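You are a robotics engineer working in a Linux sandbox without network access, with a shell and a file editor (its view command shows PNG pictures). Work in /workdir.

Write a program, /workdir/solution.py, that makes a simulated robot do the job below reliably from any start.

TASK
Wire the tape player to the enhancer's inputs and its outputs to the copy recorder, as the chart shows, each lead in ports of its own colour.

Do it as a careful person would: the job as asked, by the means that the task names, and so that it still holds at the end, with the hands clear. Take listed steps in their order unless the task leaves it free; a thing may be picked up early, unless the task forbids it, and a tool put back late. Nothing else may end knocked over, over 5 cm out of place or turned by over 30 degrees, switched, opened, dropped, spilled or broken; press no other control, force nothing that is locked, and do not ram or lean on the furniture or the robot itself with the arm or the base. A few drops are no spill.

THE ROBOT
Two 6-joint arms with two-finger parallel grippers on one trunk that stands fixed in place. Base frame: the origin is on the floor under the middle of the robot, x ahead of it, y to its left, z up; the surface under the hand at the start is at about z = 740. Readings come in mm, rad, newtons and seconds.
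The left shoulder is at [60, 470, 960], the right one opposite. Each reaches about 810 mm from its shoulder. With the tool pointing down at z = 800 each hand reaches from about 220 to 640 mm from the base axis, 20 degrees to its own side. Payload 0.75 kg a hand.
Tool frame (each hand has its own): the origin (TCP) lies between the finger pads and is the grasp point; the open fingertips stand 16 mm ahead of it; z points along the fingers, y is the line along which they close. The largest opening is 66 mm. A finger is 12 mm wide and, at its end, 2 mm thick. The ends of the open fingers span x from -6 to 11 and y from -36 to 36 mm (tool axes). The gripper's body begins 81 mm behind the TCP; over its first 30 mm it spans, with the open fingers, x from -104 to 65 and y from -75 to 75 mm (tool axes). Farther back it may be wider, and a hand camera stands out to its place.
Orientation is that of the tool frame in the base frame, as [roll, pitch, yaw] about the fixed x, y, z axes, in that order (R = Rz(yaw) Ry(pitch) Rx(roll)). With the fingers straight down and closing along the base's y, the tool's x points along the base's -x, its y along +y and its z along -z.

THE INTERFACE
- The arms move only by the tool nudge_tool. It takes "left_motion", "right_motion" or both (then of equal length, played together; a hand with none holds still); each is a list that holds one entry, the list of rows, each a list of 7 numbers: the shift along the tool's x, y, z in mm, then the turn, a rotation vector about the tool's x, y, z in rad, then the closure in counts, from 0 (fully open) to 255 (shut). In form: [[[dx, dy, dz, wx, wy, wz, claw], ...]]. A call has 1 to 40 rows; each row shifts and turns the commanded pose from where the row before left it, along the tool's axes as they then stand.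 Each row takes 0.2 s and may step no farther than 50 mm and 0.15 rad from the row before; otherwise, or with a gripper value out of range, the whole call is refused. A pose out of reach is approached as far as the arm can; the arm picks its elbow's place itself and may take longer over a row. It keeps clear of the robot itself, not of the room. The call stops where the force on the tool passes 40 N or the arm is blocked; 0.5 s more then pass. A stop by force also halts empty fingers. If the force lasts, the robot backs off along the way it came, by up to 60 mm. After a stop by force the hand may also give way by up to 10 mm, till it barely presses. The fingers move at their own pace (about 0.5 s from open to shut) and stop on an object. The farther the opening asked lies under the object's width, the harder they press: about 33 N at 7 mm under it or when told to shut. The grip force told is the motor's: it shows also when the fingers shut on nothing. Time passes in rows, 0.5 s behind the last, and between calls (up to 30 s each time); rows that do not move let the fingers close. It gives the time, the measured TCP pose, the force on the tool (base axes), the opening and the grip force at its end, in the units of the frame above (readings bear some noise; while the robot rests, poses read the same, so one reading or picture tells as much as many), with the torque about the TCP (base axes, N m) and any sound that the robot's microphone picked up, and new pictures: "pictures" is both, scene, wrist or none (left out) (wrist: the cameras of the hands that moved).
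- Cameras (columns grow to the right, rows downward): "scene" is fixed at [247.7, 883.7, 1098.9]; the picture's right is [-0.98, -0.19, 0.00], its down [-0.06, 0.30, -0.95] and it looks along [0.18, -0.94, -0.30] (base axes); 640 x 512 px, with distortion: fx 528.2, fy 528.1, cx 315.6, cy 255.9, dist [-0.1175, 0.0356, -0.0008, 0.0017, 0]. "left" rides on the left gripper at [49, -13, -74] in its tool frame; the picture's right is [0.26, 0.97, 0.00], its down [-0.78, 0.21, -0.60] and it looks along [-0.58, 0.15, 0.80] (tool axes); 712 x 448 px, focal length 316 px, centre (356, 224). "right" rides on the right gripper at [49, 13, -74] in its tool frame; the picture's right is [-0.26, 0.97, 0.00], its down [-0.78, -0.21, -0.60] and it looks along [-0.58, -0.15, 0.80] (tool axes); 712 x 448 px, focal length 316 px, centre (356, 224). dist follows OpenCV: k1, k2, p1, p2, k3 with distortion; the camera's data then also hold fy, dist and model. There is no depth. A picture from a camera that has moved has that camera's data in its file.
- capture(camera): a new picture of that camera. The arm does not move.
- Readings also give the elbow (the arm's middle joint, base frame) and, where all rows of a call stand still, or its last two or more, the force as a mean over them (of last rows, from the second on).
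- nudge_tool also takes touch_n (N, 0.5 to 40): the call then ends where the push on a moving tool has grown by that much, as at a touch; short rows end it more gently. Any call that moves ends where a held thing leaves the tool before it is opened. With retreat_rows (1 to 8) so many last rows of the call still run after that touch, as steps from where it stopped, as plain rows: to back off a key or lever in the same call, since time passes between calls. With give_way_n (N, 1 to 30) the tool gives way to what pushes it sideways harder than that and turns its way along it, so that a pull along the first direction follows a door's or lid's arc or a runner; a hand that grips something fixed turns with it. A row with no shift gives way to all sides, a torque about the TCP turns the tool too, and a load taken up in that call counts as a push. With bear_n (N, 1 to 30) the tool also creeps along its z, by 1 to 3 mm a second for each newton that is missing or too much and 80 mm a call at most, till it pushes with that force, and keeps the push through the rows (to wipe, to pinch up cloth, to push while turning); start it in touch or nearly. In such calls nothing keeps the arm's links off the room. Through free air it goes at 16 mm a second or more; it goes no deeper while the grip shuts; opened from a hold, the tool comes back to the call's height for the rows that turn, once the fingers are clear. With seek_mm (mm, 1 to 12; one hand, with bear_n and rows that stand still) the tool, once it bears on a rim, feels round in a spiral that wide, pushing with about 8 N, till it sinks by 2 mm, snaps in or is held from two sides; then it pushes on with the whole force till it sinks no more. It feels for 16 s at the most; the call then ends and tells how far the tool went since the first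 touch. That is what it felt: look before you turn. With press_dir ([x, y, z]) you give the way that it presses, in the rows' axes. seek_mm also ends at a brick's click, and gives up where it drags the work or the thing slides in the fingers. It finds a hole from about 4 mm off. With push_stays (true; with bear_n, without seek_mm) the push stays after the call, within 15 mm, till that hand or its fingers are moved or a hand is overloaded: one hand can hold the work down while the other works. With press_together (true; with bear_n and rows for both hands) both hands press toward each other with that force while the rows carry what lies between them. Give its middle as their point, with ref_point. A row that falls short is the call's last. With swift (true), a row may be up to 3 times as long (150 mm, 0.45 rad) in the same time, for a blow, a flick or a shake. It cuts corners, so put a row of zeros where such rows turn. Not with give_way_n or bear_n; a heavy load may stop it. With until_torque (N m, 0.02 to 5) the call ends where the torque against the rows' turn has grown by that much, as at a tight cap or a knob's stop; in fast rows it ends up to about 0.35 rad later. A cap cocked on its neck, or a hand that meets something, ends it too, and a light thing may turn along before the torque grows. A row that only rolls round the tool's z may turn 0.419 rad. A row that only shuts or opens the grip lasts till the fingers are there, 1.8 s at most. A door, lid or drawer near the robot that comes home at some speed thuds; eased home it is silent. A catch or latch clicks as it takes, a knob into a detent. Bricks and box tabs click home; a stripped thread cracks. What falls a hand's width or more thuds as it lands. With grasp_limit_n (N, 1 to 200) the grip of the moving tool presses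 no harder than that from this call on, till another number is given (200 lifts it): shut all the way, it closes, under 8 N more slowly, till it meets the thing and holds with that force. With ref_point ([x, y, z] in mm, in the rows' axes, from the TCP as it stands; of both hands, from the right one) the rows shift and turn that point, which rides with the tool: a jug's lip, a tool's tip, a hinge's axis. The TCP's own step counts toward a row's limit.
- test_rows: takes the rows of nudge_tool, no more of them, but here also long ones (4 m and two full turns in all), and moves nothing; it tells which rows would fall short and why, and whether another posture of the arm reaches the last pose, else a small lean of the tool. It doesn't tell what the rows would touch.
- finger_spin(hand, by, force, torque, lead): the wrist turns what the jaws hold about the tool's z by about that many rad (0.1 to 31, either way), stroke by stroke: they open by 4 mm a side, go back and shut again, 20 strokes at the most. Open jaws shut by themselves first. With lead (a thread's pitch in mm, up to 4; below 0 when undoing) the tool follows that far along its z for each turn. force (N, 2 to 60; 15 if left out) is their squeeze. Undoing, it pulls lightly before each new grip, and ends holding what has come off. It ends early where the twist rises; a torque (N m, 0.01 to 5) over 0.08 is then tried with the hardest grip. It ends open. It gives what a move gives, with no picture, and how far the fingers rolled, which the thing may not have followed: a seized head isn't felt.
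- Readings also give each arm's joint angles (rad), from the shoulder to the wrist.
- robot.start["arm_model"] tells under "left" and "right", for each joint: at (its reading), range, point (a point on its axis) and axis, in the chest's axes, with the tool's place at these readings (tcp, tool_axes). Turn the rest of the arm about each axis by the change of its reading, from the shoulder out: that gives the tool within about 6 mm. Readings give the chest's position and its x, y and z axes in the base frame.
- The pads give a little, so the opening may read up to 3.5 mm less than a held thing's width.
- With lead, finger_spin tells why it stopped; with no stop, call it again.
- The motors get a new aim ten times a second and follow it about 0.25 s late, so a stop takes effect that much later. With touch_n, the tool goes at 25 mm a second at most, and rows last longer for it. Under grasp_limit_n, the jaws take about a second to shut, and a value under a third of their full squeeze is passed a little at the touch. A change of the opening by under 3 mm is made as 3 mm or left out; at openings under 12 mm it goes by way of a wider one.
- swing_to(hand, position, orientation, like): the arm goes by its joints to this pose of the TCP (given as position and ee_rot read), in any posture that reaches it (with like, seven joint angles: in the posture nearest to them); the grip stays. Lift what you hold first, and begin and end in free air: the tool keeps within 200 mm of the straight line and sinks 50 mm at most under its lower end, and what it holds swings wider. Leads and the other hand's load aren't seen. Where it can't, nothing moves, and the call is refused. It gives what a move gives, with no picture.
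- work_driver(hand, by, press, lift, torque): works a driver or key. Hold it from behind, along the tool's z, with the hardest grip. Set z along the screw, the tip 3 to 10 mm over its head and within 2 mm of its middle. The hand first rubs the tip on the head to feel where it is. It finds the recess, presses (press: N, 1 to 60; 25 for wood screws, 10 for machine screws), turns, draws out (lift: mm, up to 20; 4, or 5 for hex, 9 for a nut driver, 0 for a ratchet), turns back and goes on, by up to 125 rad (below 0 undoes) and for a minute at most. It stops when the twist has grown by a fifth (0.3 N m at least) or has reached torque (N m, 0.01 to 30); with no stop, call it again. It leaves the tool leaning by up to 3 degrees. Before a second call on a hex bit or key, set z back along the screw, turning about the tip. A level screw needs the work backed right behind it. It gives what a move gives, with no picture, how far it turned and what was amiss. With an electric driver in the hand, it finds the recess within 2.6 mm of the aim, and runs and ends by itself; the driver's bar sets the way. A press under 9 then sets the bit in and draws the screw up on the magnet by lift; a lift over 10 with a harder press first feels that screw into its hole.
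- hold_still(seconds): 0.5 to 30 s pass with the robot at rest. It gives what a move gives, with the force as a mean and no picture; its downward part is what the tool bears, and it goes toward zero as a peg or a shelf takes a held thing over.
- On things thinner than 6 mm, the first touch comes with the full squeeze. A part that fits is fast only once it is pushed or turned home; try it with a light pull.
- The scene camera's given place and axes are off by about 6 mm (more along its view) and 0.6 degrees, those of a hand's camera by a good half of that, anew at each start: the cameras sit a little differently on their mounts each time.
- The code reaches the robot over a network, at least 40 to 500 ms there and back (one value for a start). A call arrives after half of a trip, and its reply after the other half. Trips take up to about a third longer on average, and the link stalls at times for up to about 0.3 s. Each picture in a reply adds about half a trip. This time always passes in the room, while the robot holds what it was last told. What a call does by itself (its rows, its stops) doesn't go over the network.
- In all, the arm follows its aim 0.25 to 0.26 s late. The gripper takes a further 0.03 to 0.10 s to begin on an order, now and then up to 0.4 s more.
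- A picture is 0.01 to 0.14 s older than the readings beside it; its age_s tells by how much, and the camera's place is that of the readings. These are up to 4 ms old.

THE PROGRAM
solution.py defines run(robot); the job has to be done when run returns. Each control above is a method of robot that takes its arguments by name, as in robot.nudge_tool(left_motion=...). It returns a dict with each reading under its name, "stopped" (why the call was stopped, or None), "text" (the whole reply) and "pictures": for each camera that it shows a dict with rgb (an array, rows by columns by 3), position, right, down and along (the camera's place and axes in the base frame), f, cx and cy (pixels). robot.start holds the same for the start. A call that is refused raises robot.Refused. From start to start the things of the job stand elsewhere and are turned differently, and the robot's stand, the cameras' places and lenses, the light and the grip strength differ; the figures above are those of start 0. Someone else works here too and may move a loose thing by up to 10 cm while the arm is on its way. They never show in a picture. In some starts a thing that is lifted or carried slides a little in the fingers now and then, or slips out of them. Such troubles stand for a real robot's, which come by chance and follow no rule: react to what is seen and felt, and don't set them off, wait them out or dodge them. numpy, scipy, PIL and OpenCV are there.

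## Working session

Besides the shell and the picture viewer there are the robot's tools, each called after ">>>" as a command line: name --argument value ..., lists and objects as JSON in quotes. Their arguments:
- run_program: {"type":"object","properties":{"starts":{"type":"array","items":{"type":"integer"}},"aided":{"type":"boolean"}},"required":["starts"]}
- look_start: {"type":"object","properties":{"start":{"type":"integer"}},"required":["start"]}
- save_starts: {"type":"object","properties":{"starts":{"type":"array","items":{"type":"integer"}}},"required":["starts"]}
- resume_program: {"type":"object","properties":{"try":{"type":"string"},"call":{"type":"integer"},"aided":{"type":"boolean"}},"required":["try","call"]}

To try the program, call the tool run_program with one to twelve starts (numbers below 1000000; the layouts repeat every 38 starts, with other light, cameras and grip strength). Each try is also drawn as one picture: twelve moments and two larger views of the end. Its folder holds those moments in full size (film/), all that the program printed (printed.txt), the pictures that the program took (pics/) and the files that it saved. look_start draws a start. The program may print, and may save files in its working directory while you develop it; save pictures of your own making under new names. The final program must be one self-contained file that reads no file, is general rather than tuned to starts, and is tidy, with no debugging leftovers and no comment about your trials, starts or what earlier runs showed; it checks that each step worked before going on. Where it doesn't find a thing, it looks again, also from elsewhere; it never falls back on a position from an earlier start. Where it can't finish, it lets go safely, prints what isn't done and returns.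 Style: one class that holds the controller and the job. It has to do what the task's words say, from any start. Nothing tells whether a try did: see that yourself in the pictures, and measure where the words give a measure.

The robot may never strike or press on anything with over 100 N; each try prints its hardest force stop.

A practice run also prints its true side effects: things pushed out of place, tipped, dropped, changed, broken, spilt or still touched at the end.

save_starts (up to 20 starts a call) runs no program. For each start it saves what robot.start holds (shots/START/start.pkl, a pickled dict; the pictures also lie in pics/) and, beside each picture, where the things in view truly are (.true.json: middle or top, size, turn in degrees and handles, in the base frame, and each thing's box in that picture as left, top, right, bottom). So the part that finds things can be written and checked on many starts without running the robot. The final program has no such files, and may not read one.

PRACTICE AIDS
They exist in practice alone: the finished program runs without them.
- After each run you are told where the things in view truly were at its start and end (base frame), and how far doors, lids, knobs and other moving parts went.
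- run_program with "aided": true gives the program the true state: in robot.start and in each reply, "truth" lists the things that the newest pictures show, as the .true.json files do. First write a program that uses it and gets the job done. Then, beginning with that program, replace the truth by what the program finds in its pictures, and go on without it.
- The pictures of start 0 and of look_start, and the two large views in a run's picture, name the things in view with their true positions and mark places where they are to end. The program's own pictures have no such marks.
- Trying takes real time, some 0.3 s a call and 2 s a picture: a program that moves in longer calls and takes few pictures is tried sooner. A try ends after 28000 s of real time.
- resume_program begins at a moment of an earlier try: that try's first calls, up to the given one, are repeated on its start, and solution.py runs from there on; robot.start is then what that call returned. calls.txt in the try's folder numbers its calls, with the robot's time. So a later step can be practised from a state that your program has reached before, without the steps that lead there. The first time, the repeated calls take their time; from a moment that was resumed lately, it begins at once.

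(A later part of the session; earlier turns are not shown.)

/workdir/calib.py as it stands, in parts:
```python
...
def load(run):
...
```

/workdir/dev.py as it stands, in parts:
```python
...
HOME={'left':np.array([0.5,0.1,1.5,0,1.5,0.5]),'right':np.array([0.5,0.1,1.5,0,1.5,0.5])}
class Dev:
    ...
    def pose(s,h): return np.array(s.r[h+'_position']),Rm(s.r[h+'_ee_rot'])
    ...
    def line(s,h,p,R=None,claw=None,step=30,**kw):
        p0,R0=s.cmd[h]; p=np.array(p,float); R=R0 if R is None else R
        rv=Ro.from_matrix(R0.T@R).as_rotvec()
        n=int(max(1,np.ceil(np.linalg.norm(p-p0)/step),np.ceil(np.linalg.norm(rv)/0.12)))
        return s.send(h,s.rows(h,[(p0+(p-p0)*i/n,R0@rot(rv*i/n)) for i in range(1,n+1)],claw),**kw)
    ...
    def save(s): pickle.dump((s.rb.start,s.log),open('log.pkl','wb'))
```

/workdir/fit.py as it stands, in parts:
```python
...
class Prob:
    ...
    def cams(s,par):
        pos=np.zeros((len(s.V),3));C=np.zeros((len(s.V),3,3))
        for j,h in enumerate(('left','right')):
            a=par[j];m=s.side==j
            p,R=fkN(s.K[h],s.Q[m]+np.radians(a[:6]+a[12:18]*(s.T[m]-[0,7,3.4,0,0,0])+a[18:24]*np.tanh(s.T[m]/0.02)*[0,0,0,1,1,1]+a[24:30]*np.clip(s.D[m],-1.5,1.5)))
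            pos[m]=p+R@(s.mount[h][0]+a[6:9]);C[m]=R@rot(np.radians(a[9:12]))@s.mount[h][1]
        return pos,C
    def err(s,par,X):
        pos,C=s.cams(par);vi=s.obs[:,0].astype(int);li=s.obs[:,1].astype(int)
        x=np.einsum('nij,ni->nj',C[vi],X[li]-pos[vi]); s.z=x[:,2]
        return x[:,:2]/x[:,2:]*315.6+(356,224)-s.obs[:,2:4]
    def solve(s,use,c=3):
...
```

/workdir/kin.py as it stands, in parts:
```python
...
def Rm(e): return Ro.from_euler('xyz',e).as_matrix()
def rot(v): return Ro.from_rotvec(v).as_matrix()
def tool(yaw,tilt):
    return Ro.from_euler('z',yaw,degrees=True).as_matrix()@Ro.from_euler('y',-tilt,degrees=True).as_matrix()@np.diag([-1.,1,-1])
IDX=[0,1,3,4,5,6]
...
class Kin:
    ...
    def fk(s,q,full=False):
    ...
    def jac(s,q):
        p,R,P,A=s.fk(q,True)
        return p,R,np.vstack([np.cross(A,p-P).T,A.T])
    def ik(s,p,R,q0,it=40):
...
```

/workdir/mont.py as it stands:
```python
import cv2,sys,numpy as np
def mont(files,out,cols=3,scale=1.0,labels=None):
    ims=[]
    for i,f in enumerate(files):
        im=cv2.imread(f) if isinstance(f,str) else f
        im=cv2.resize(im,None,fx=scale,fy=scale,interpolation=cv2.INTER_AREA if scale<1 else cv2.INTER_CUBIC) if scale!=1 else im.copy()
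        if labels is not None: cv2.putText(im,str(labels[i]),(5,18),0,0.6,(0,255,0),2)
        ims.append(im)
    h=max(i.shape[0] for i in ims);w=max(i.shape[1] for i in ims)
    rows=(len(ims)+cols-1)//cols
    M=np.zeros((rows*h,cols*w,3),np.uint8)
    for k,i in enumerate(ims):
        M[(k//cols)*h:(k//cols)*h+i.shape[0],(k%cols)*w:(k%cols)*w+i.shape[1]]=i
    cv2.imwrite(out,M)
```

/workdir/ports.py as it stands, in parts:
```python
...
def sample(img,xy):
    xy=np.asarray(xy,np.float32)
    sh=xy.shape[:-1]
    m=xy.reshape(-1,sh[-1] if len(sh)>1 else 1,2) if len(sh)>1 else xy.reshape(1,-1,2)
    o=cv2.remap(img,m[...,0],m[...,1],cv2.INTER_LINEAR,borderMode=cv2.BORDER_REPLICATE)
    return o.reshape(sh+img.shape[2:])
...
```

```bash
cd /workdir
python3 -c "
import pickle
from kin import *
np.set_printoptions(precision=2,suppress=True,linewidth=150)
for run in ('005_start0','005_start4'):
  s,L=pickle.load(open(f'runs/{run}/log.pkl','rb'))
  for h in ('left','right'):
    k=Kin(s,h);D=[];T=[];S=[];qp=None
    for l in L:
        if l['h']!=h: continue
        r=l['r'];q=np.array(r[h+'_joint angles'])[IDX];qc=k.ik(*l['cmd'],q)[0]
        if qp is not None:
            D.append(qc-q);S.append(qc-qp);J=k.jac(q)[2];T.append(J.T@np.r_[np.array(r[h+'_contact_force'])/1000,r[h+'_moment']])
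        qp=q
    D,T,S=map(np.array,(D,T,S))
    print(run,h)
    for j in range(6):
        a=np.polyfit(D[:,j],T[:,j],1);m=np.abs(S[:,j])>0.04
        b=np.polyfit(np.sign(S[m,j]),np.degrees(D[m,j]),1)
        print(' ',j,'kp %.1f off %.2f res %.3f'%(a[0],a[1],(np.polyval(a,D[:,j])-T[:,j]).std()),'lag %.2f bias %.2f res %.2f'%(*b,(np.polyval(b,np.sign(S[m,j]))-np.degrees(D[m,j])).std()))
"

```

```text
005_start0 left
  0 kp -2.9 off 0.10 res 0.429 lag 0.16 bias 0.07 res 0.17
  1 kp 38.0 off 0.71 res 0.485 lag 0.50 bias -0.39 res 0.33
  2 kp -118.5 off 0.72 res 1.823 lag 0.38 bias 0.17 res 0.50
  3 kp -8.3 off -0.02 res 0.138 lag 0.16 bias -0.07 res 0.33
  4 kp -37.8 off 0.10 res 1.522 lag 0.12 bias -0.29 res 0.35
  5 kp -6.7 off 0.02 res 0.047 lag 0.36 bias 0.13 res 0.27
005_start0 right
  0 kp -9.8 off 0.01 res 0.363 lag 0.07 bias 0.07 res 0.26
  1 kp 9.7 off 0.34 res 0.425 lag 0.61 bias -0.15 res 0.29
  2 kp -104.5 off 0.14 res 1.536 lag 0.32 bias -0.05 res 0.44
  3 kp 2.0 off 0.01 res 0.144 lag 0.15 bias -0.45 res 0.41
  4 kp -43.3 off 0.17 res 1.257 lag 0.09 bias -0.03 res 0.35
  5 kp -4.2 off 0.03 res 0.053 lag 0.30 bias 0.36 res 0.40
005_start4 left
  0 kp -10.1 off 0.08 res 0.291 lag 0.16 bias -0.03 res 0.19
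  1 kp 23.1 off 0.62 res 0.392 lag 0.56 bias -0.26 res 0.26
  2 kp -126.4 off 0.23 res 1.254 lag 0.46 bias -0.05 res 0.37
  3 kp -7.5 off 0.02 res 0.136 lag 0.25 bias 0.19 res 0.29
  4 kp 31.2 off 0.27 res 1.198 lag 0.18 bias 0.09 res 0.29
  5 kp -5.2 off 0.01 res 0.046 lag 0.38 bias 0.02 res 0.26
005_start4 right
  0 kp -0.9 off -0.01 res 0.358 lag 0.18 bias 0.07 res 0.30
  1 kp 26.6 off 0.51 res 0.598 lag 0.73 bias -0.27 res 0.31
  2 kp -155.0 off -0.22 res 1.243 lag 0.51 bias -0.16 res 0.38
  3 kp -7.0 off -0.06 res 0.170 lag 0.14 bias -0.68 res 0.34
  4 kp 3.7 off 0.14 res 1.472 lag 0.09 bias -0.04 res 0.26
  5 kp -5.6 off 0.03 res 0.044 lag 0.38 bias 0.34 res 0.32
```

```bash
cd /workdir; cat >> dev.py <<'E'
class Dev2(Dev):
    def __init__(s,robot,run):
        import os
        st=pickle.load(open(run+'/log.pkl','rb'))[0]
        s.rb=robot; s.r=robot.start; s.log=[]
        s.k={h:Kin(st,h) for h in ('left','right')}
        s.cmd={h:(np.array(robot.start[h+'_position']),Rm(robot.start[h+'_ee_rot'])) for h in s.k}
        s.claw={h:0 if robot.start[h+'_grip_width']>60 else 255 for h in s.k}
        s.X,par,_=pickle.load(open(run+'/fit.pkl','rb'))
        s.off={h:np.radians(par[i][:6]) for i,h in enumerate(('left','right'))}
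    def true(s,h): return s.k[h].fk(s.q(h)+s.off[h])
    def ikt(s,h,p,R,q0=None):
        q,ok=s.k[h].ik(np.array(p,float),R,s.q(h) if q0 is None else q0); assert ok,(p,q)
        return q-s.off[h]
    def swing(s,h,q,tag='swing'):
        p,R=s.k[h].fk(q)
        s.r=s.rb.swing_to(hand=h,position=p.tolist(),orientation=Ro.from_matrix(R).as_euler('xyz').tolist(),like=np.insert(q,2,0).tolist())
        s.cmd[h]=(p,R); s.log.append(dict(h=h,cmd=s.cmd[h],r=s.r,tag=tag))
        print(len(s.log),tag,'t',s.r['t'],np.degrees(q-s.q(h)).round(2))
    def goq(s,h,q,**kw): return s.line(h,*s.k[h].fk(q),**kw)
    def fine(s,h,q,n=3,**kw):
        qc=q.copy()
        for i in range(n):
            s.goq(h,qc,**(kw if i==n-1 else {})); e=q-s.q(h)
            print('     fine',np.degrees(e).round(2),(s.k[h].fk(q)[0]-s.pose(h)[0]).round(1))
            qc=qc+e
    def snap(s,c,tag=''):
        r=s.rb.capture(camera=c); s.log.append(dict(h=c,cmd=s.cmd.get(c),r=r,tag=tag)); return r
E
cat > solution.py <<'E'
import sys; sys.path.insert(0,'/workdir')
from dev import *
def run(robot):
    sys.stdout=open('out.txt','w',buffering=1)
    d=Dev2(robot,'/workdir/runs/005_start0'); h='left'
    try:
        d.swing('right',np.array([-0.1,-0.2,1.7,0,1.6,-0.1]))
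        d.swing(h,d.ikt(h,[330,560,900],tool(0,0),HOME[h])); d.snap('scene','side')
        d.goq(h,d.ikt(h,[330,560,900],tool(80,0)),claw=205); d.snap('scene','side2')
        d.goq(h,d.ikt(h,[350,300,950],tool(0,0)),claw=0)
        c=np.array([337,52,746.5]); yaw=np.degrees(np.arctan2(-23,-1)); R=tool(yaw,40)
        G=np.array([2.5,0,12]); p=c-R@G
        d.swing(h,d.ikt(h,p+[0,0,70],R,HOME[h])); d.snap(h,'pre')
        d.fine(h,d.ikt(h,p+[0,0,20],R),4,pic='wrist',claw=140)
        for dz in (5,0,-5,-10,-15,-8):
            d.goq(h,d.ikt(h,p+[0,0,dz],R)); print('   true',(d.true(h)[0]-p).round(1))
        d.snap(h,'down')
        d.line(h,*d.cmd[h],claw=255,pic='wrist'); print('   true',(d.true(h)[0]-p).round(1))
        d.goq(h,d.ikt(h,p+[0,0,90],R),pic='both')
        port=d.X[5]; R2=tool(-44,0)@rot([0,np.radians(-50),0]); print(R2, tool(-44,50))
        R2=tool(-44,50); a=R.T@np.array([np.cos(np.radians(yaw)),np.sin(np.radians(yaw)),0]); print('a',a,R2@a)
    finally: d.save()
E
```

```text
(no output)
```

>>> run_program --starts '[0]' --aided true

```text
start 0: the program ran to its end; ended at 25 s after 21 calls; force stops 1, the hardest at 47 N; side effects: dub right1 lead b is still touched; picture: runs/006_start0/film.png
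truly, at the start (base frame, mm): red lead middle [351.0, 226.0, 742.0]; red plug middle [351.0, 399.0, 746.0], turned 165.0 degrees; red plug middle [337.0, 52.0, 746.0], turned 166.0 degrees; yellow lead middle [467.0, 239.0, 743.0]; yellow plug middle [503.0, 405.0, 746.0], turned 169.0 degrees; yellow plug middle [416.0, 72.0, 746.0], turned 177.0 degrees; white lead middle [462.0, 213.0, 743.0]; white plug middle [431.0, 380.0, 746.0], turned -1.0 degrees; white plug middle [495.0, 39.0, 746.0], turned -177.0 degrees; white lead middle [324.0, -284.0, 742.0]; white plug middle [321.0, -110.0, 746.0], turned 11.0 degrees; white plug middle [314.0, -458.0, 746.0], turned 11.0 degrees; red lead middle [390.0, -225.0, 743.0]; red plug middle [399.0, -50.0, 746.0], turned 7.0 degrees; red plug middle [367.0, -397.0, 746.0], turned -7.0 degrees; yellow lead middle [463.0, -177.0, 742.0]
truly, at the end (base frame, mm): red lead middle [348.0, 223.0, 781.0]; red plug middle [352.0, 399.0, 746.0], turned 177.0 degrees; red plug middle [332.0, 53.0, 841.0], turned -112.0 degrees; yellow lead middle [467.0, 239.0, 743.0]; yellow plug middle [503.0, 405.0, 746.0], turned 169.0 degrees; yellow plug middle [416.0, 72.0, 746.0], turned 177.0 degrees; white lead middle [462.0, 213.0, 743.0]; white plug middle [431.0, 380.0, 746.0], turned -1.0 degrees; white plug middle [495.0, 39.0, 746.0], turned -177.0 degrees; white lead middle [324.0, -284.0, 742.0]; white plug middle [321.0, -110.0, 746.0], turned 11.0 degrees; red lead middle [390.0, -225.0, 743.0]; red plug middle [399.0, -50.0, 746.0], turned 7.0 degrees; red plug middle [367.0, -397.0, 746.0], turned -7.0 degrees; yellow lead middle [463.0, -177.0, 742.0]; yellow plug middle [461.0, -3.0, 746.0], turned 13.0 degrees
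```

```bash
cd /workdir; R=$(ls -d runs/*|tail -1); cat $R/out.txt; cat > show.py <<'E'
import sys,pickle,glob
from mont import *
run=sys.argv[1]; s,L=pickle.load(open(run+'/log.pkl','rb'))
ims=[];lab=[]
for i,l in enumerate(L):
    for c,p in l['r']['pictures'].items():
        ims.append((255*(p['rgb'][...,::-1]/255.)**0.7).astype('uint8'));lab.append(f"{i+1} {l['tag']}")
sel=eval(sys.argv[2]) if len(sys.argv)>2 else range(len(ims))
mont([ims[i] for i in sel],'v/a.png',3,0.9,[lab[i] for i in sel]); print(len(ims))
E
python3 show.py $R
```

```text
1 swing t 2.0 [-0.23 -1.03 -0.11 -0.11  0.17 -0.34]
2 swing t 3.9 [-0.3  -1.03 -0.06  0.1   0.05 -0.33]
4  left t 7.1 p [324.4 558.8 896.6] err [-2.1 -0.6 -5.2] [-0.4  1.  -0.6] F [3.6, 1.6, -0.8] w 13.3 None []
6  left t 10.2 p [342.4 307.4 946.3] err [-4.7  4.8 -5.8] [0.7 0.9 0.8] F [-4.0, 2.0, -1.1] w 66.1 None []
7 swing t 12.7 [ 0.23 -0.34 -0.88  0.75 -0.17 -0.74]
9  left t 13.8 p [333.8  64.3 774.3] err [-3.7  6.9 -7.6] [1.1 0.8 0.1] F [-3.1, 3.1, 2.6] w 66.1 None []
     fine [ 0.23 -0.35 -0.91  0.37  0.   -0.21] [ 3.7 -6.9  7.6]
10  left t 14.7 p [338.   58.4 778.8] err [ -3.3   7.7 -10.9] [1.3 1.1 0.1] F [-3.4, 3.9, 1.6] w 66.1 None []
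     fine [ 0.17 -0.41  0.17  0.2  -0.06 -0.09] [-0.5 -1.   3.1]
11  left t 15.5 p [337.4  56.1 779.1] err [ -2.9   6.4 -13.4] [1.4 0.9 0.1] F [-0.3, 2.6, -0.2] w 66.1 None []
     fine [-0.23 -0.41  0.17 -0.43  0.34  0.31] [0.1 1.3 2.8]
12  left t 16.8 p [336.9  56.  779.3] err [ -3.7   5.  -15.7] [1.5 1.  0.2] F [1.6, -1.2, -3.8] w 30.1 None []
     fine [-0.23 -0.41  0.17 -0.32  0.23  0.2 ] [0.6 1.4 2.6]
13  left t 17.6 p [334.5  58.2 764.4] err [-3.3  1.  -2.7] [ 0.5  0.5 -0.2] F [-0.4, -0.9, 1.6] w 30.1 None []
   true [-3.3  1.   2.5]
14  left t 18.5 p [333.9  58.8 759.8] err [-3.9  1.7 -2.3] [ 0.6  0.5 -0.2] F [-3.5, 4.0, 8.5] w 29.7 None []
   true [-4.2  1.4 -2.3]
15  left t 19.2 p [334.5  58.9 759.5] err [-3.4  1.8  2.4] [ 0.2  0.6 -0.4] F [-8.4, 12.7, 18.6] w 28.7 None []
   true [-3.   1.7 -2.1]
16  left t 20.1 p [335.9  59.  759.8] err [-2.1  2.   7.6] [-0.4  0.6 -0.4] F [-11.4, 21.1, 28.1] w 30.4 None []
   true [-1.8  1.9 -2.5]
17  left t 21.0 p [336.   59.1 760. ] err [-2.1  2.2 12.8] [-0.6  0.8 -0.4] F [-1.1, 0.8, 1.7] w 29.7 stopped in row 1 (left hand): the force on the tool passed its limit at 47 N (the readings are from after the stop); the commanded pose is now the measured one ['stops so far: 1, the hardest at 47 N', 'stopped in row 1 (left hand): the force on the tool passed its limit at 47 N (the readings are from after the stop); the commanded pose is now the measured one']
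   true [-2.2  1.8 -2.3]
18  left t 21.8 p [335.   60.2 759.9] err [-3.   3.2  5.7] [-0.1  1.1 -0.6] F [0.9, -1.3, -3.4] w 30.1 None ['stops so far: 1, the hardest at 47 N']
   true [-3.1  3.3 -2.4]
20  left t 23.0 p [335.1  60.6 760.4] err [-2.9  3.6  6.2] [ 0.1  1.1 -0.6] F [0.8, -1.7, -0.3] w 11.2 None ['stops so far: 1, the hardest at 47 N']
   true [-3.3  3.7 -2. ]
21  left t 24.4 p [333.2  62.1 853.6] err [-3.5  3.6  2.3] [-0.2  1.  -0.6] F [1.7, -1.3, -3.2] w 11.2 None ['stops so far: 1, the hardest at 47 N']
[[-0.46238271  0.69465837  0.55104626]
 [ 0.44651779  0.7193398  -0.53213918]
 [-0.76604444  0.         -0.64278761]] [[-0.46238271  0.69465837  0.55104626]
 [ 0.44651779  0.7193398  -0.53213918]
 [-0.76604444  0.         -0.64278761]]
a [-7.66044443e-01  8.92172385e-17  6.42787610e-01] [ 0.70841141 -0.68410495  0.17364818]
8
```

View /workdir/v/a.png

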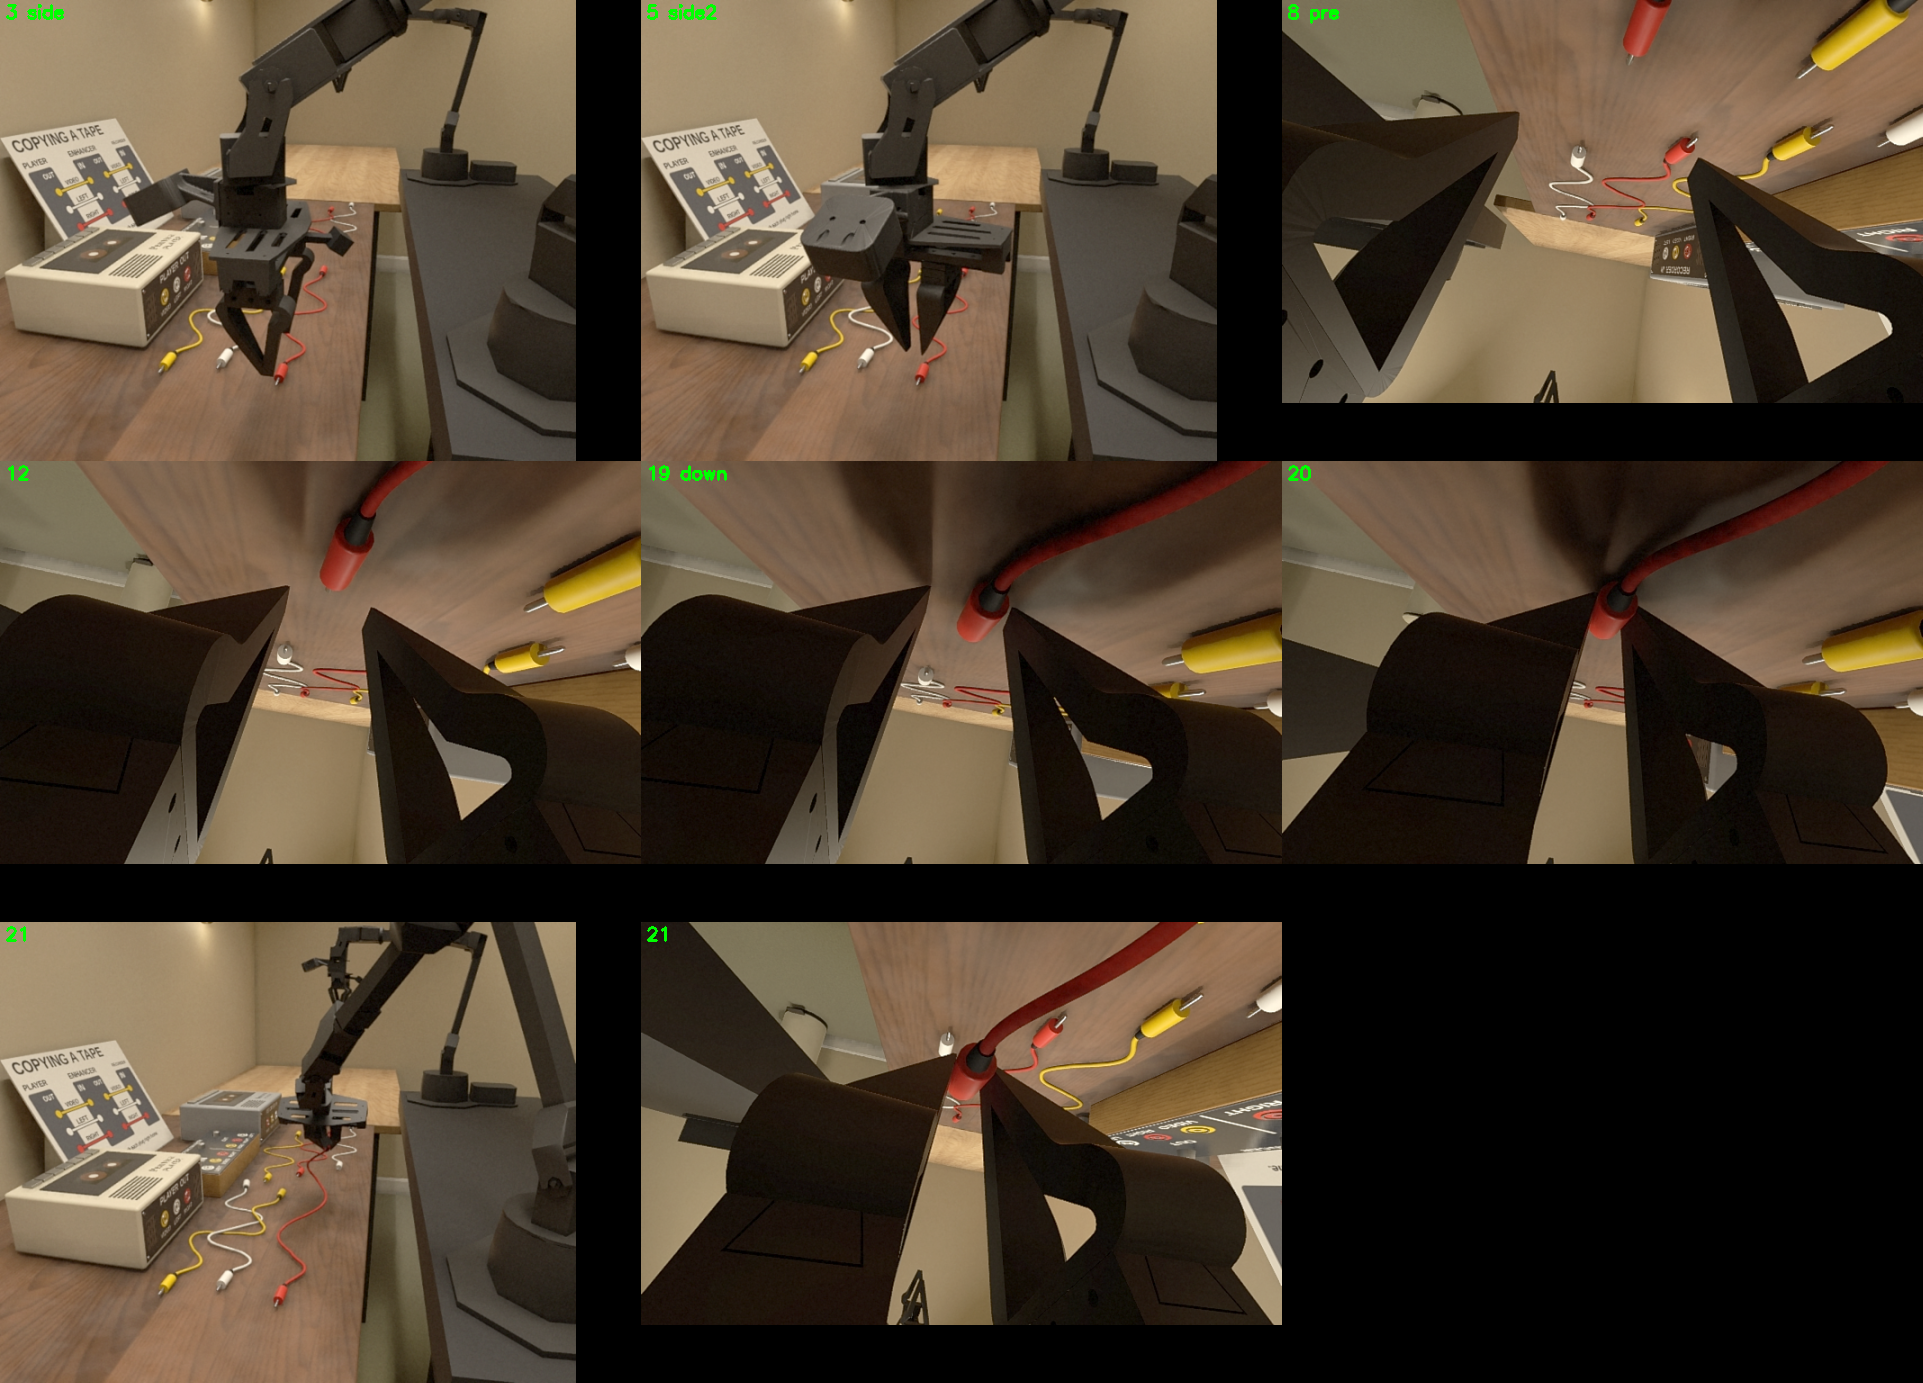

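```bash
cd /workdir; cat > rect.py <<'E'
from fit import *
import cv2
from mont import mont
p=Prob('runs/005_start0'); p.X,p.par,p.obs=pickle.load(open('runs/005_start0/fit.pkl','rb'))
pos,C=p.cams(p.par)
s,L=pickle.load(open('runs/005_start0/log.pkl','rb'))
I=[pp['rgb'] for l in L for pp in l['r']['pictures'].values()]
def rect(i,o,u,v,W,H,sc):
    a,b=np.meshgrid((np.arange(W)-W/2)/sc,(np.arange(H)-H/2)/sc)
    x=(o+a[...,None]*u+b[...,None]*v-pos[i])@C[i]
    m=(x[...,:2]/x[...,2:]*315.6+(356,224)).astype(np.float32)
    return (255*(cv2.remap(I[i],m[...,0],m[...,1],cv2.INTER_CUBIC)[...,::-1]/255.)**.7).astype('uint8')
if __name__=='__main__':
    p.err(p.par,p.X)
    sc=[]
    for (i,j,*_),z in zip(p.obs,p.z):
        i=int(i);j=int(j)
        if j>=12:
            d=p.X[j]-pos[i]; sc.append((np.linalg.norm(d)*(1+3*abs(d[1])/np.linalg.norm(d)),i,j))
    ims=[]
    for _,i,j in sorted(sc)[:6]:
        d=p.X[j]-pos[i];d/=np.linalg.norm(d);u=np.array([0,1.,0]);v=np.cross(d,u);v/=np.linalg.norm(v)
        im=rect(i,p.X[j],u,v,640,240,8)
        for k in range(-35,36,5): cv2.line(im,(320+k*8,0),(320+k*8,20 if k%10 else 50),(0,255,0),1)
        for k in range(-10,11,5): cv2.line(im,(0,120+k*8),(40,120+k*8),(0,255,0),1)
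        ims.append(im)
    mont(ims,'v/a.png',3)
    ims=[]
    for j,i,z in ((1,None,0),(10,None,0)):
        c=[(np.linalg.norm(p.X[j]-pos[int(o[0])])*(1+abs(pos[int(o[0])][1]-p.X[j][1])/50),int(o[0])) for o in p.obs if o[1]==j]
        for _,i in sorted(c)[:3]:
            im=rect(i,p.X[j],np.array([0,-1.,0]),np.array([0,0,-1.]),640,330,2.5)
            for k in range(-120,121,10): cv2.line(im,(320+int(k*2.5),0),(320+int(k*2.5),10 if k%50 else 30),(0,255,0),1);cv2.line(im,(0,165+int(k*2.5)),(10 if k%50 else 30,165+int(k*2.5)),(0,255,0),1)
            ims.append(im)
    for j in (4,7):
        c=[(-np.sum(p.obs[p.obs[:,0]==o[0],1]<12)+np.linalg.norm(p.X[j]-pos[int(o[0])])/100,int(o[0])) for o in p.obs if o[1]==j]
        for _,i in sorted(c)[:3 if j==4 else 0]:
            im=rect(i,p.X[5]+[0,-30,0],np.array([0,-1.,0]),np.array([-1,0,0.]),640,330,1.5)
            for k in range(-200,201,10): cv2.line(im,(320+int(k*1.5),0),(320+int(k*1.5),10 if k%50 else 30),(0,255,0),1);cv2.line(im,(0,165+int(k*1.5)),(10 if k%50 else 30,165+int(k*1.5)),(0,255,0),1)
            ims.append(im)
    mont(ims,'v/b.png',3)
E
python3 rect.py
```

```text
(no output)
```

View /workdir/v/a.png

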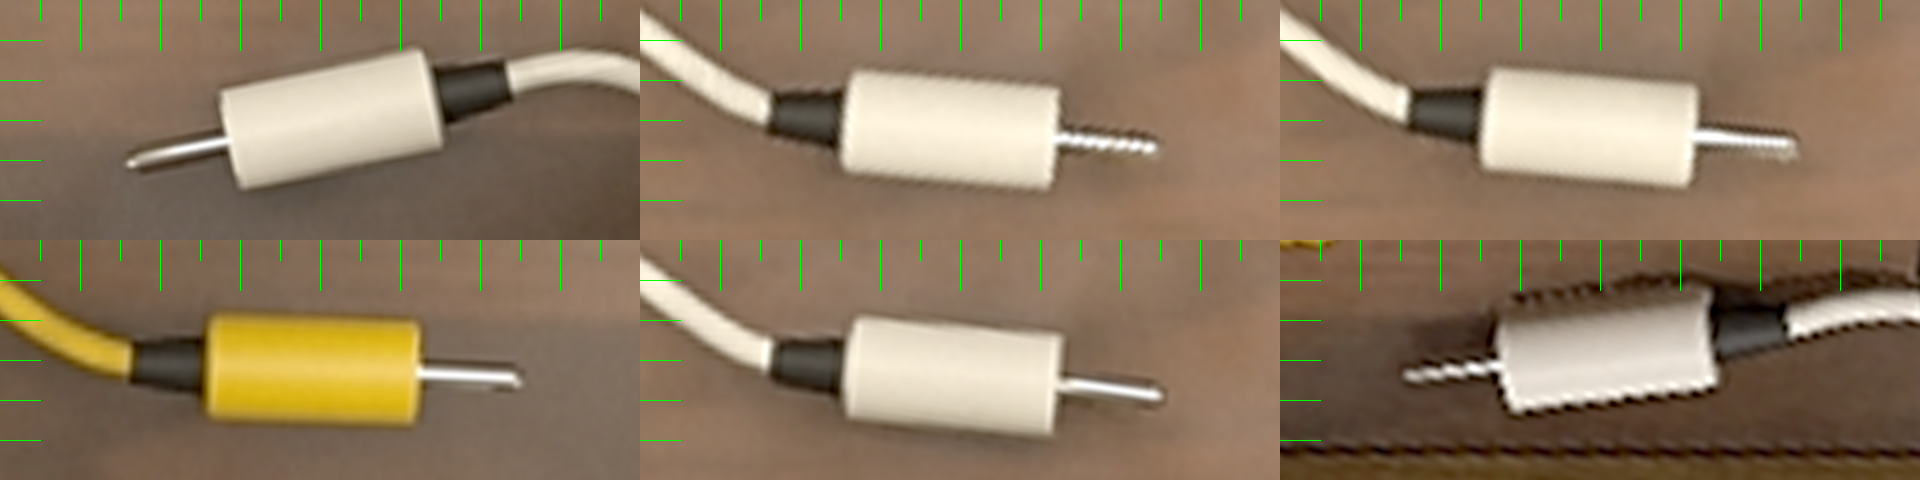

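View /workdir/v/b.png

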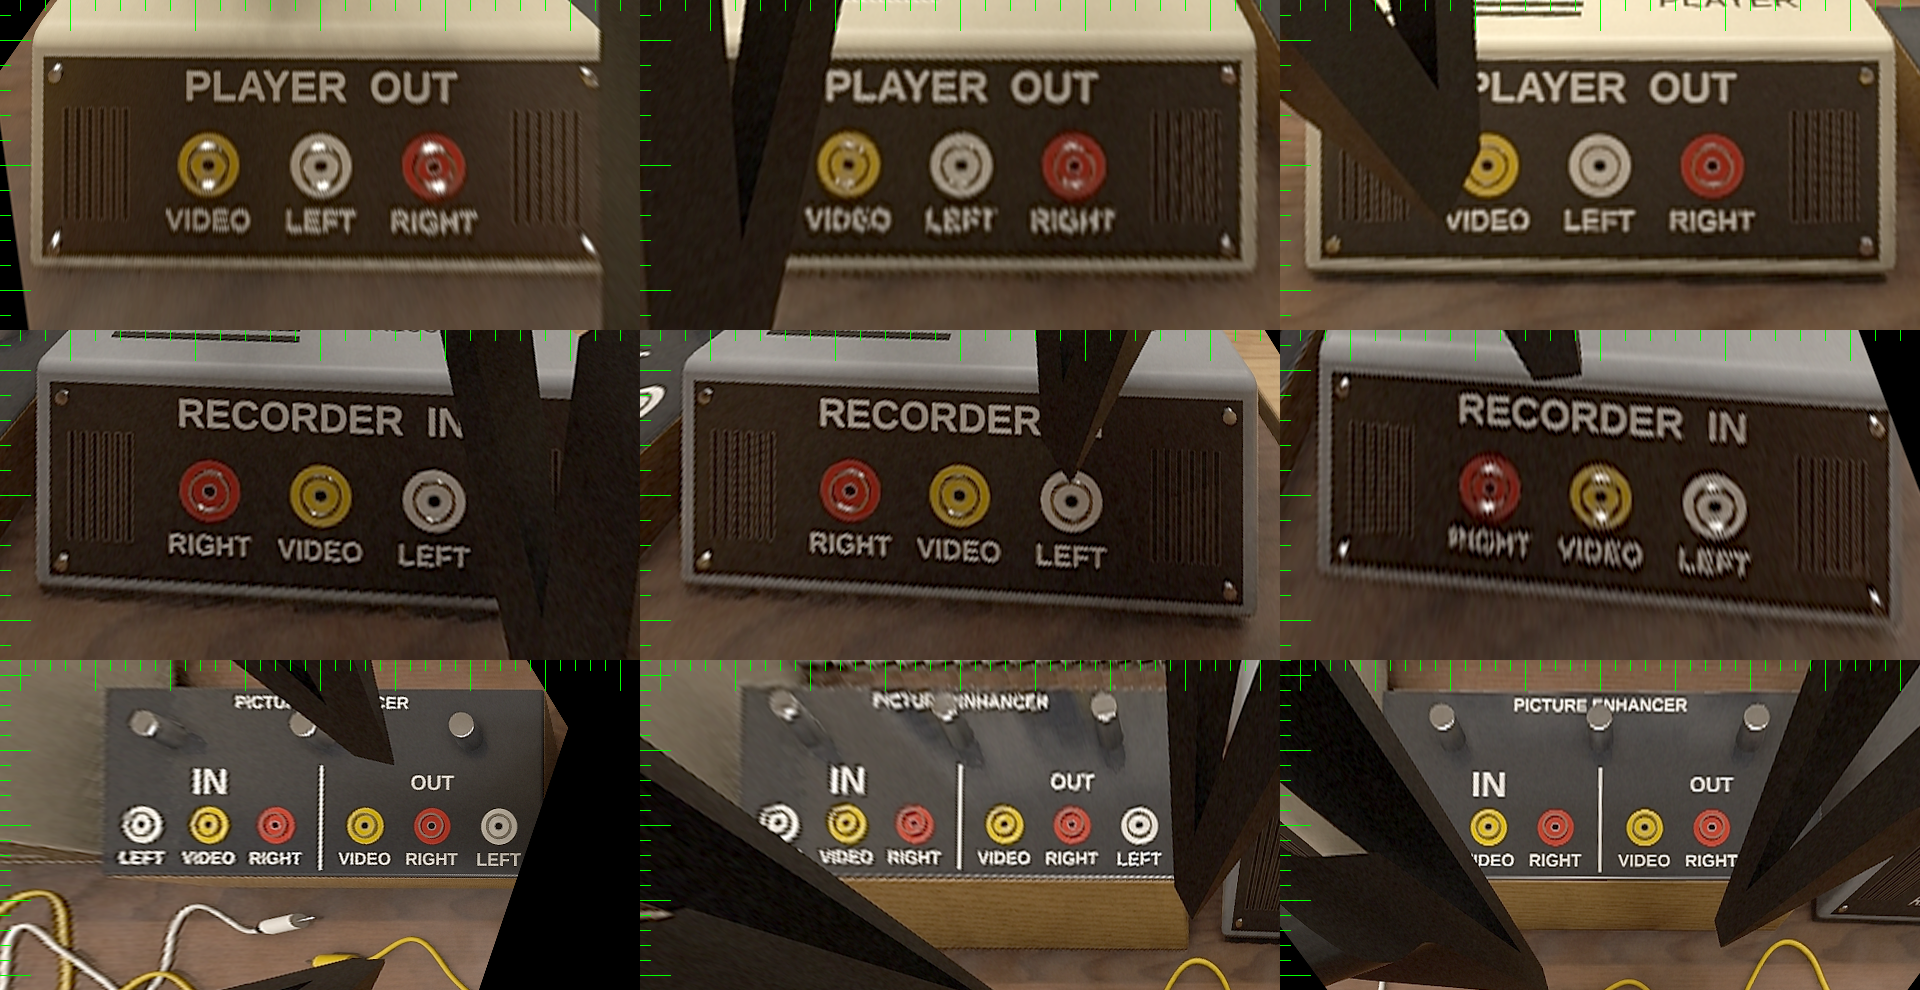

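```bash
cd /workdir
python3 -c "
import json,pickle,cv2,numpy as np
np.set_printoptions(precision=2,suppress=True,linewidth=170)
S={'red':[],'yellow':[],'white':[],'table':[]}
for s in range(38):
    d=pickle.load(open(f'shots/{s}/start.pkl','rb'))
    for c in ('left','right'):
        im=cv2.GaussianBlur(d['pictures'][c]['rgb'],(0,0),0.7).astype(float)
        T=np.median(im[:110,150:560].reshape(-1,3),0); S['table'].append(np.r_[T,1,T[1]/T[0],T[2]/T[0],1,1,s])
        for t in json.load(open(f'shots/{s}/pics/000_{c}.true.json'))['things']:
            if 'plug' in t['name']:
                l,u,r,b=t['box']
                if l>3 and u>3 and r<708 and b<130 and r-l>25:
                    p=im[(u+b)//2,(l+r)//2]; S[t['name'][:-5]].append(np.r_[p,p[0]/T[0],p[1]/p[0],p[2]/p[0],p[1]/p[0]/(T[1]/T[0]),p[2]/p[0]/(T[2]/T[0]),s])
for k,v in S.items():
    print(k,len(v));print(np.percentile(v,[0,3,10,50,90,97,100],axis=0)[:,:8])
"

```

```text
Traceback (most recent call last):
  File "<string>", line 12, in <module>
    l,u,r,b=t['box']
            ~^^^^^^^
KeyError: 'box'
```

```bash
cd /workdir; python3 -c "
import json,pickle,cv2,numpy as np
np.set_printoptions(precision=2,suppress=True,linewidth=170)
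S={'red':[],'yellow':[],'white':[],'table':[]}
for s in range(38):
    d=pickle.load(open(f'shots/{s}/start.pkl','rb'))
    for c in ('left','right'):
        im=cv2.GaussianBlur(d['pictures'][c]['rgb'],(0,0),0.7).astype(float)
        T=np.median(im[:110,150:560].reshape(-1,3),0); S['table'].append(np.r_[T,1,T[1]/T[0],T[2]/T[0],1,1,s])
        for t in json.load(open(f'shots/{s}/pics/000_{c}.true.json'))['things']:
            if 'plug' in t['name'] and 'box' in t:
                l,u,r,b=t['box']
                if l>3 and u>3 and r<708 and b<130 and r-l>25:
                    p=im[(u+b)//2,(l+r)//2]; S[t['name'][:-5]].append(np.r_[p,p[0]/T[0],p[1]/p[0],p[2]/p[0],p[1]/p[0]/(T[1]/T[0]),p[2]/p[0]/(T[2]/T[0]),s])
for k,v in S.items():
    print(k,len(v));print(np.percentile(v,[0,3,10,50,90,97,100],axis=0)[:,:8])
print(sorted([(round(t[0]),int(t[-1])) for t in S['table']]))
"

```

```text
red 82
[[ 19.    12.     6.     0.22   0.27   0.19   0.37   0.36]
 [151.72  44.    32.     1.56   0.28   0.2    0.4    0.4 ]
 [165.4   53.2   43.     1.75   0.3    0.24   0.43   0.47]
 [203.    77.5   65.     1.99   0.38   0.32   0.53   0.62]
 [238.9   93.    77.9    2.19   0.41   0.35   0.58   0.68]
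 [252.57 100.85  84.14   2.37   0.43   0.37   0.6    0.71]
 [255.   152.   130.     2.51   0.63   0.51   0.88   1.03]]
yellow 53
[[170.   127.    19.     1.68   0.73   0.09   1.07   0.17]
 [183.6  138.8   35.     1.78   0.76   0.17   1.08   0.35]
 [194.   161.    38.6    1.9    0.77   0.2    1.09   0.4 ]
 [226.   182.    53.     2.23   0.8    0.23   1.12   0.47]
 [252.8  202.    65.8    2.48   0.83   0.28   1.14   0.55]
 [255.   214.44  78.08   2.54   0.86   0.32   1.18   0.59]
 [255.   255.    94.     2.78   1.     0.37   1.37   0.7 ]]
white 71
[[174.   161.   140.     1.87   0.88   0.74   1.26   1.44]
 [183.4  171.1  142.3    1.89   0.9    0.75   1.26   1.49]
 [194.   182.   159.     1.99   0.91   0.76   1.28   1.52]
 [234.   218.   189.     2.25   0.94   0.82   1.32   1.61]
 [255.   250.   220.     2.56   0.98   0.87   1.36   1.7 ]
 [255.   253.9  231.     2.63   1.     0.91   1.42   1.76]
 [255.   255.   236.     2.8    1.     0.93   1.44   1.87]]
table 76
[[ 72.    51.    37.     1.     0.65   0.43   1.     1.  ]
 [ 78.    55.75  39.25   1.     0.67   0.45   1.     1.  ]
 [ 88.    62.    43.5    1.     0.69   0.47   1.     1.  ]
 [103.5   75.    52.5    1.     0.71   0.5    1.     1.  ]
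 [126.5   88.5   63.     1.     0.75   0.55   1.     1.  ]
 [147.75 107.25  77.25   1.     0.78   0.59   1.     1.  ]
 [188.   175.   140.     1.     0.93   0.74   1.     1.  ]]
[(72, 25), (77, 0), (78, 12), (78, 28), (82, 12), (82, 19), (82, 22), (88, 3), (88, 20), (88, 25), (88, 29), (88, 32), (89, 13), (89, 32), (90, 34), (91, 9), (91, 26), (95, 1), (95, 7), (95, 14), (95, 24), (95, 37), (96, 4), (97, 1), (97, 4), (97, 11), (97, 37), (99, 21), (99, 27), (99, 34), (100, 18), (100, 19), (100, 29), (100, 33), (101, 7), (101, 24), (103, 17), (103, 33), (104, 3), (104, 8), (105, 30), (105, 30), (106, 0), (106, 27), (107, 14), (107, 15), (107, 15), (107, 28), (107, 35), (108, 2), (108, 5), (108, 26), (110, 13), (111, 9), (111, 22), (111, 31), (112, 11), (113, 23), (113, 31), (115, 6), (115, 23), (116, 36), (119, 16), (120, 21), (120, 35), (121, 10), (122, 36), (126, 20), (127, 8), (127, 18), (128, 10), (131, 17), (135, 6), (152, 16), (164, 2), (188, 5)]
```

```bash
cd /workdir; cat > vis.py <<'E'
import numpy as np, cv2
from ports import sample
F=315.6;CC=np.array([356.,224.])
def unit(v): return v/np.linalg.norm(v,axis=-1,keepdims=True)
def ramp(x,a,b): return np.clip((x-a)/(b-a),0,1)
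def member(rgb,col):
    im=cv2.GaussianBlur(rgb.astype(np.float32),(0,0),0.7)+4
    r,g,b=im[...,0],im[...,1],im[...,2]
    T=np.median(r[r>35])
    if col=='red': return ramp(g/r,0.6,0.4)*ramp(r,25,55)
    if col=='yellow': return ramp(b/g,0.58,0.36)*ramp(g/r,0.55,0.65)*ramp(r,40,80)
    return ramp(g/r,0.76,0.86)*ramp(b/r,0.52,0.66)*ramp(r,45,90)
def px(X): return X[...,:2]/X[...,2:]*F+CC
def outline(c,a):
    """points on the silhouette of the body, camera frame"""
    e1=unit(-(c-(c@a)*a)); e2=np.cross(a,e1); D=np.linalg.norm(c-(c@a)*a)
    t0=np.arccos(min(6.5/D,1))
    pts=[];tan=[]
    for sg in (1,-1):
        n=np.cos(t0)*e1+sg*np.sin(t0)*e2
        for s in np.linspace(-11,11,9): pts.append(c+s*a+6.5*n); tan.append(a)
    for s in (13,-13):
        facing=(c+s*a)@a*s<0
        for t in (np.linspace(t0+.15,2*np.pi-t0-.15,13) if facing else np.linspace(-t0+.15,t0-.15,13)):
            pts.append(c+s*a+6.3*(np.cos(t)*e1+np.sin(t)*e2)); tan.append(-np.sin(t)*e1+np.cos(t)*e2)
    pts,tan=np.array(pts),np.array(tan)
    u=px(pts); t=unit(px(pts+.1*tan)-u); n=np.c_[t[:,1],-t[:,0]]
    n*=np.sign(((u-px(c))*n).sum(1))[:,None]
    return u,n
def fit_plug(m,pose,nx,iters=(7,5,3,2,2)):
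    x=np.zeros(nx)
    for reach in iters:
        u,n=outline(*pose(x))
        s=np.arange(-reach-2,reach+2.1,0.5)
        pr=sample(m,u[:,None]+s[None,:,None]*n[:,None])
        g=(pr[:,:-4]-pr[:,4:])*(1-0.3*np.abs(s[2:-2])/reach); k=g.argmax(1); best=g.max(1)
        w=np.clip(g-0.5*best[:,None],0,None)*(np.abs(s[2:-2]-s[2:-2][k][:,None])<2)+1e-9
        d=(w*s[2:-2]).sum(1)/w.sum(1); ok=best>0.25
        J=np.array([((outline(*pose(x+1e-2*e))[0]-u)*n).sum(1)/1e-2 for e in np.eye(nx)]).T
        dx=np.zeros(nx)
        for _ in range(4):
            W=ok/(1+((d-J@dx)/(0.35*reach))**2)/0.7**2
            dx=np.linalg.solve(J.T@(J*W[:,None])+np.eye(nx),J.T@(W*d)-x)
        x=x+dx
    e=d-J@dx
    return x,np.mean(ok&(np.abs(e)<1)),(u,n,d,ok)
def draw(im,c,a,o,sc):
    u,n=outline(c,a)
    for p in u: cv2.circle(im,tuple(((p-o+.5)*sc).astype(int)),2,(0,255,0),-1)
    for s,col in ((26,(255,255,0)),(-22,(255,0,255))): cv2.circle(im,tuple(((px(c+s*a)-o+.5)*sc).astype(int)),3,col,-1)
    return im
def crop(rgb,c,a,W=50,sc=4):
    o=np.clip((px(c)-W).astype(int),0,None)
    im=(255*(rgb[o[1]:o[1]+2*W,o[0]:o[0]+2*W,::-1]/255.)**.7).astype('uint8')
    return draw(cv2.resize(im,None,fx=sc,fy=sc,interpolation=cv2.INTER_CUBIC),c,a,o,sc)
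E
cat >> dev.py <<'E'
from vis import *
def mount_of(run):
    from fit import Prob
    p=Prob(run); _,par,_=pickle.load(open(run+'/fit.pkl','rb'))
    return {h:(p.mount[h][0]+par[i][6:9],rot(np.radians(par[i][9:12]))@p.mount[h][1]) for i,h in enumerate(('left','right'))}
def inhand(rgb,col,mt,c0,th):
    def tp(x):
        t=np.radians(th+6*x[3]); return c0+x[:3]*[3,2,3],unit(np.array([-np.cos(t),0.04*x[4],np.sin(t)]))
    def pose(x):
        c,a=tp(x); return mt[1].T@(c-mt[0]),mt[1].T@a
    x,s,_=fit_plug(member(rgb,col),pose,5,(16,12,7,5,3,2,2))
    return *tp(x),s,crop(rgb,*pose(x))
E
python3 -c "
from dev import *
from mont import *
np.set_printoptions(precision=2,suppress=True)
mt=mount_of('runs/005_start0')['left']
s,L=pickle.load(open('runs/006_start0/log.pkl','rb'))
ims=[]
for i in (18,19,20):
    c,a,sc,im=inhand(L[i]['r']['pictures']['left']['rgb'],'red',mt,np.array([2.5,0,12]),40);print(c,a,sc,np.degrees(np.arcsin(a[2])));ims.append(im)
mont(ims,'v/a.png',3)
"
```

```text
[ 4.2   3.72 13.24] [-0.77  0.01  0.64] 0.7954545454545454 39.738014675022185
[ 2.28  0.26 15.38] [-0.73  0.    0.69] 0.75 43.35735516660893
[ 3.71 -0.18 12.86] [-0.73  0.    0.69] 0.8409090909090909 43.41028857354992
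```

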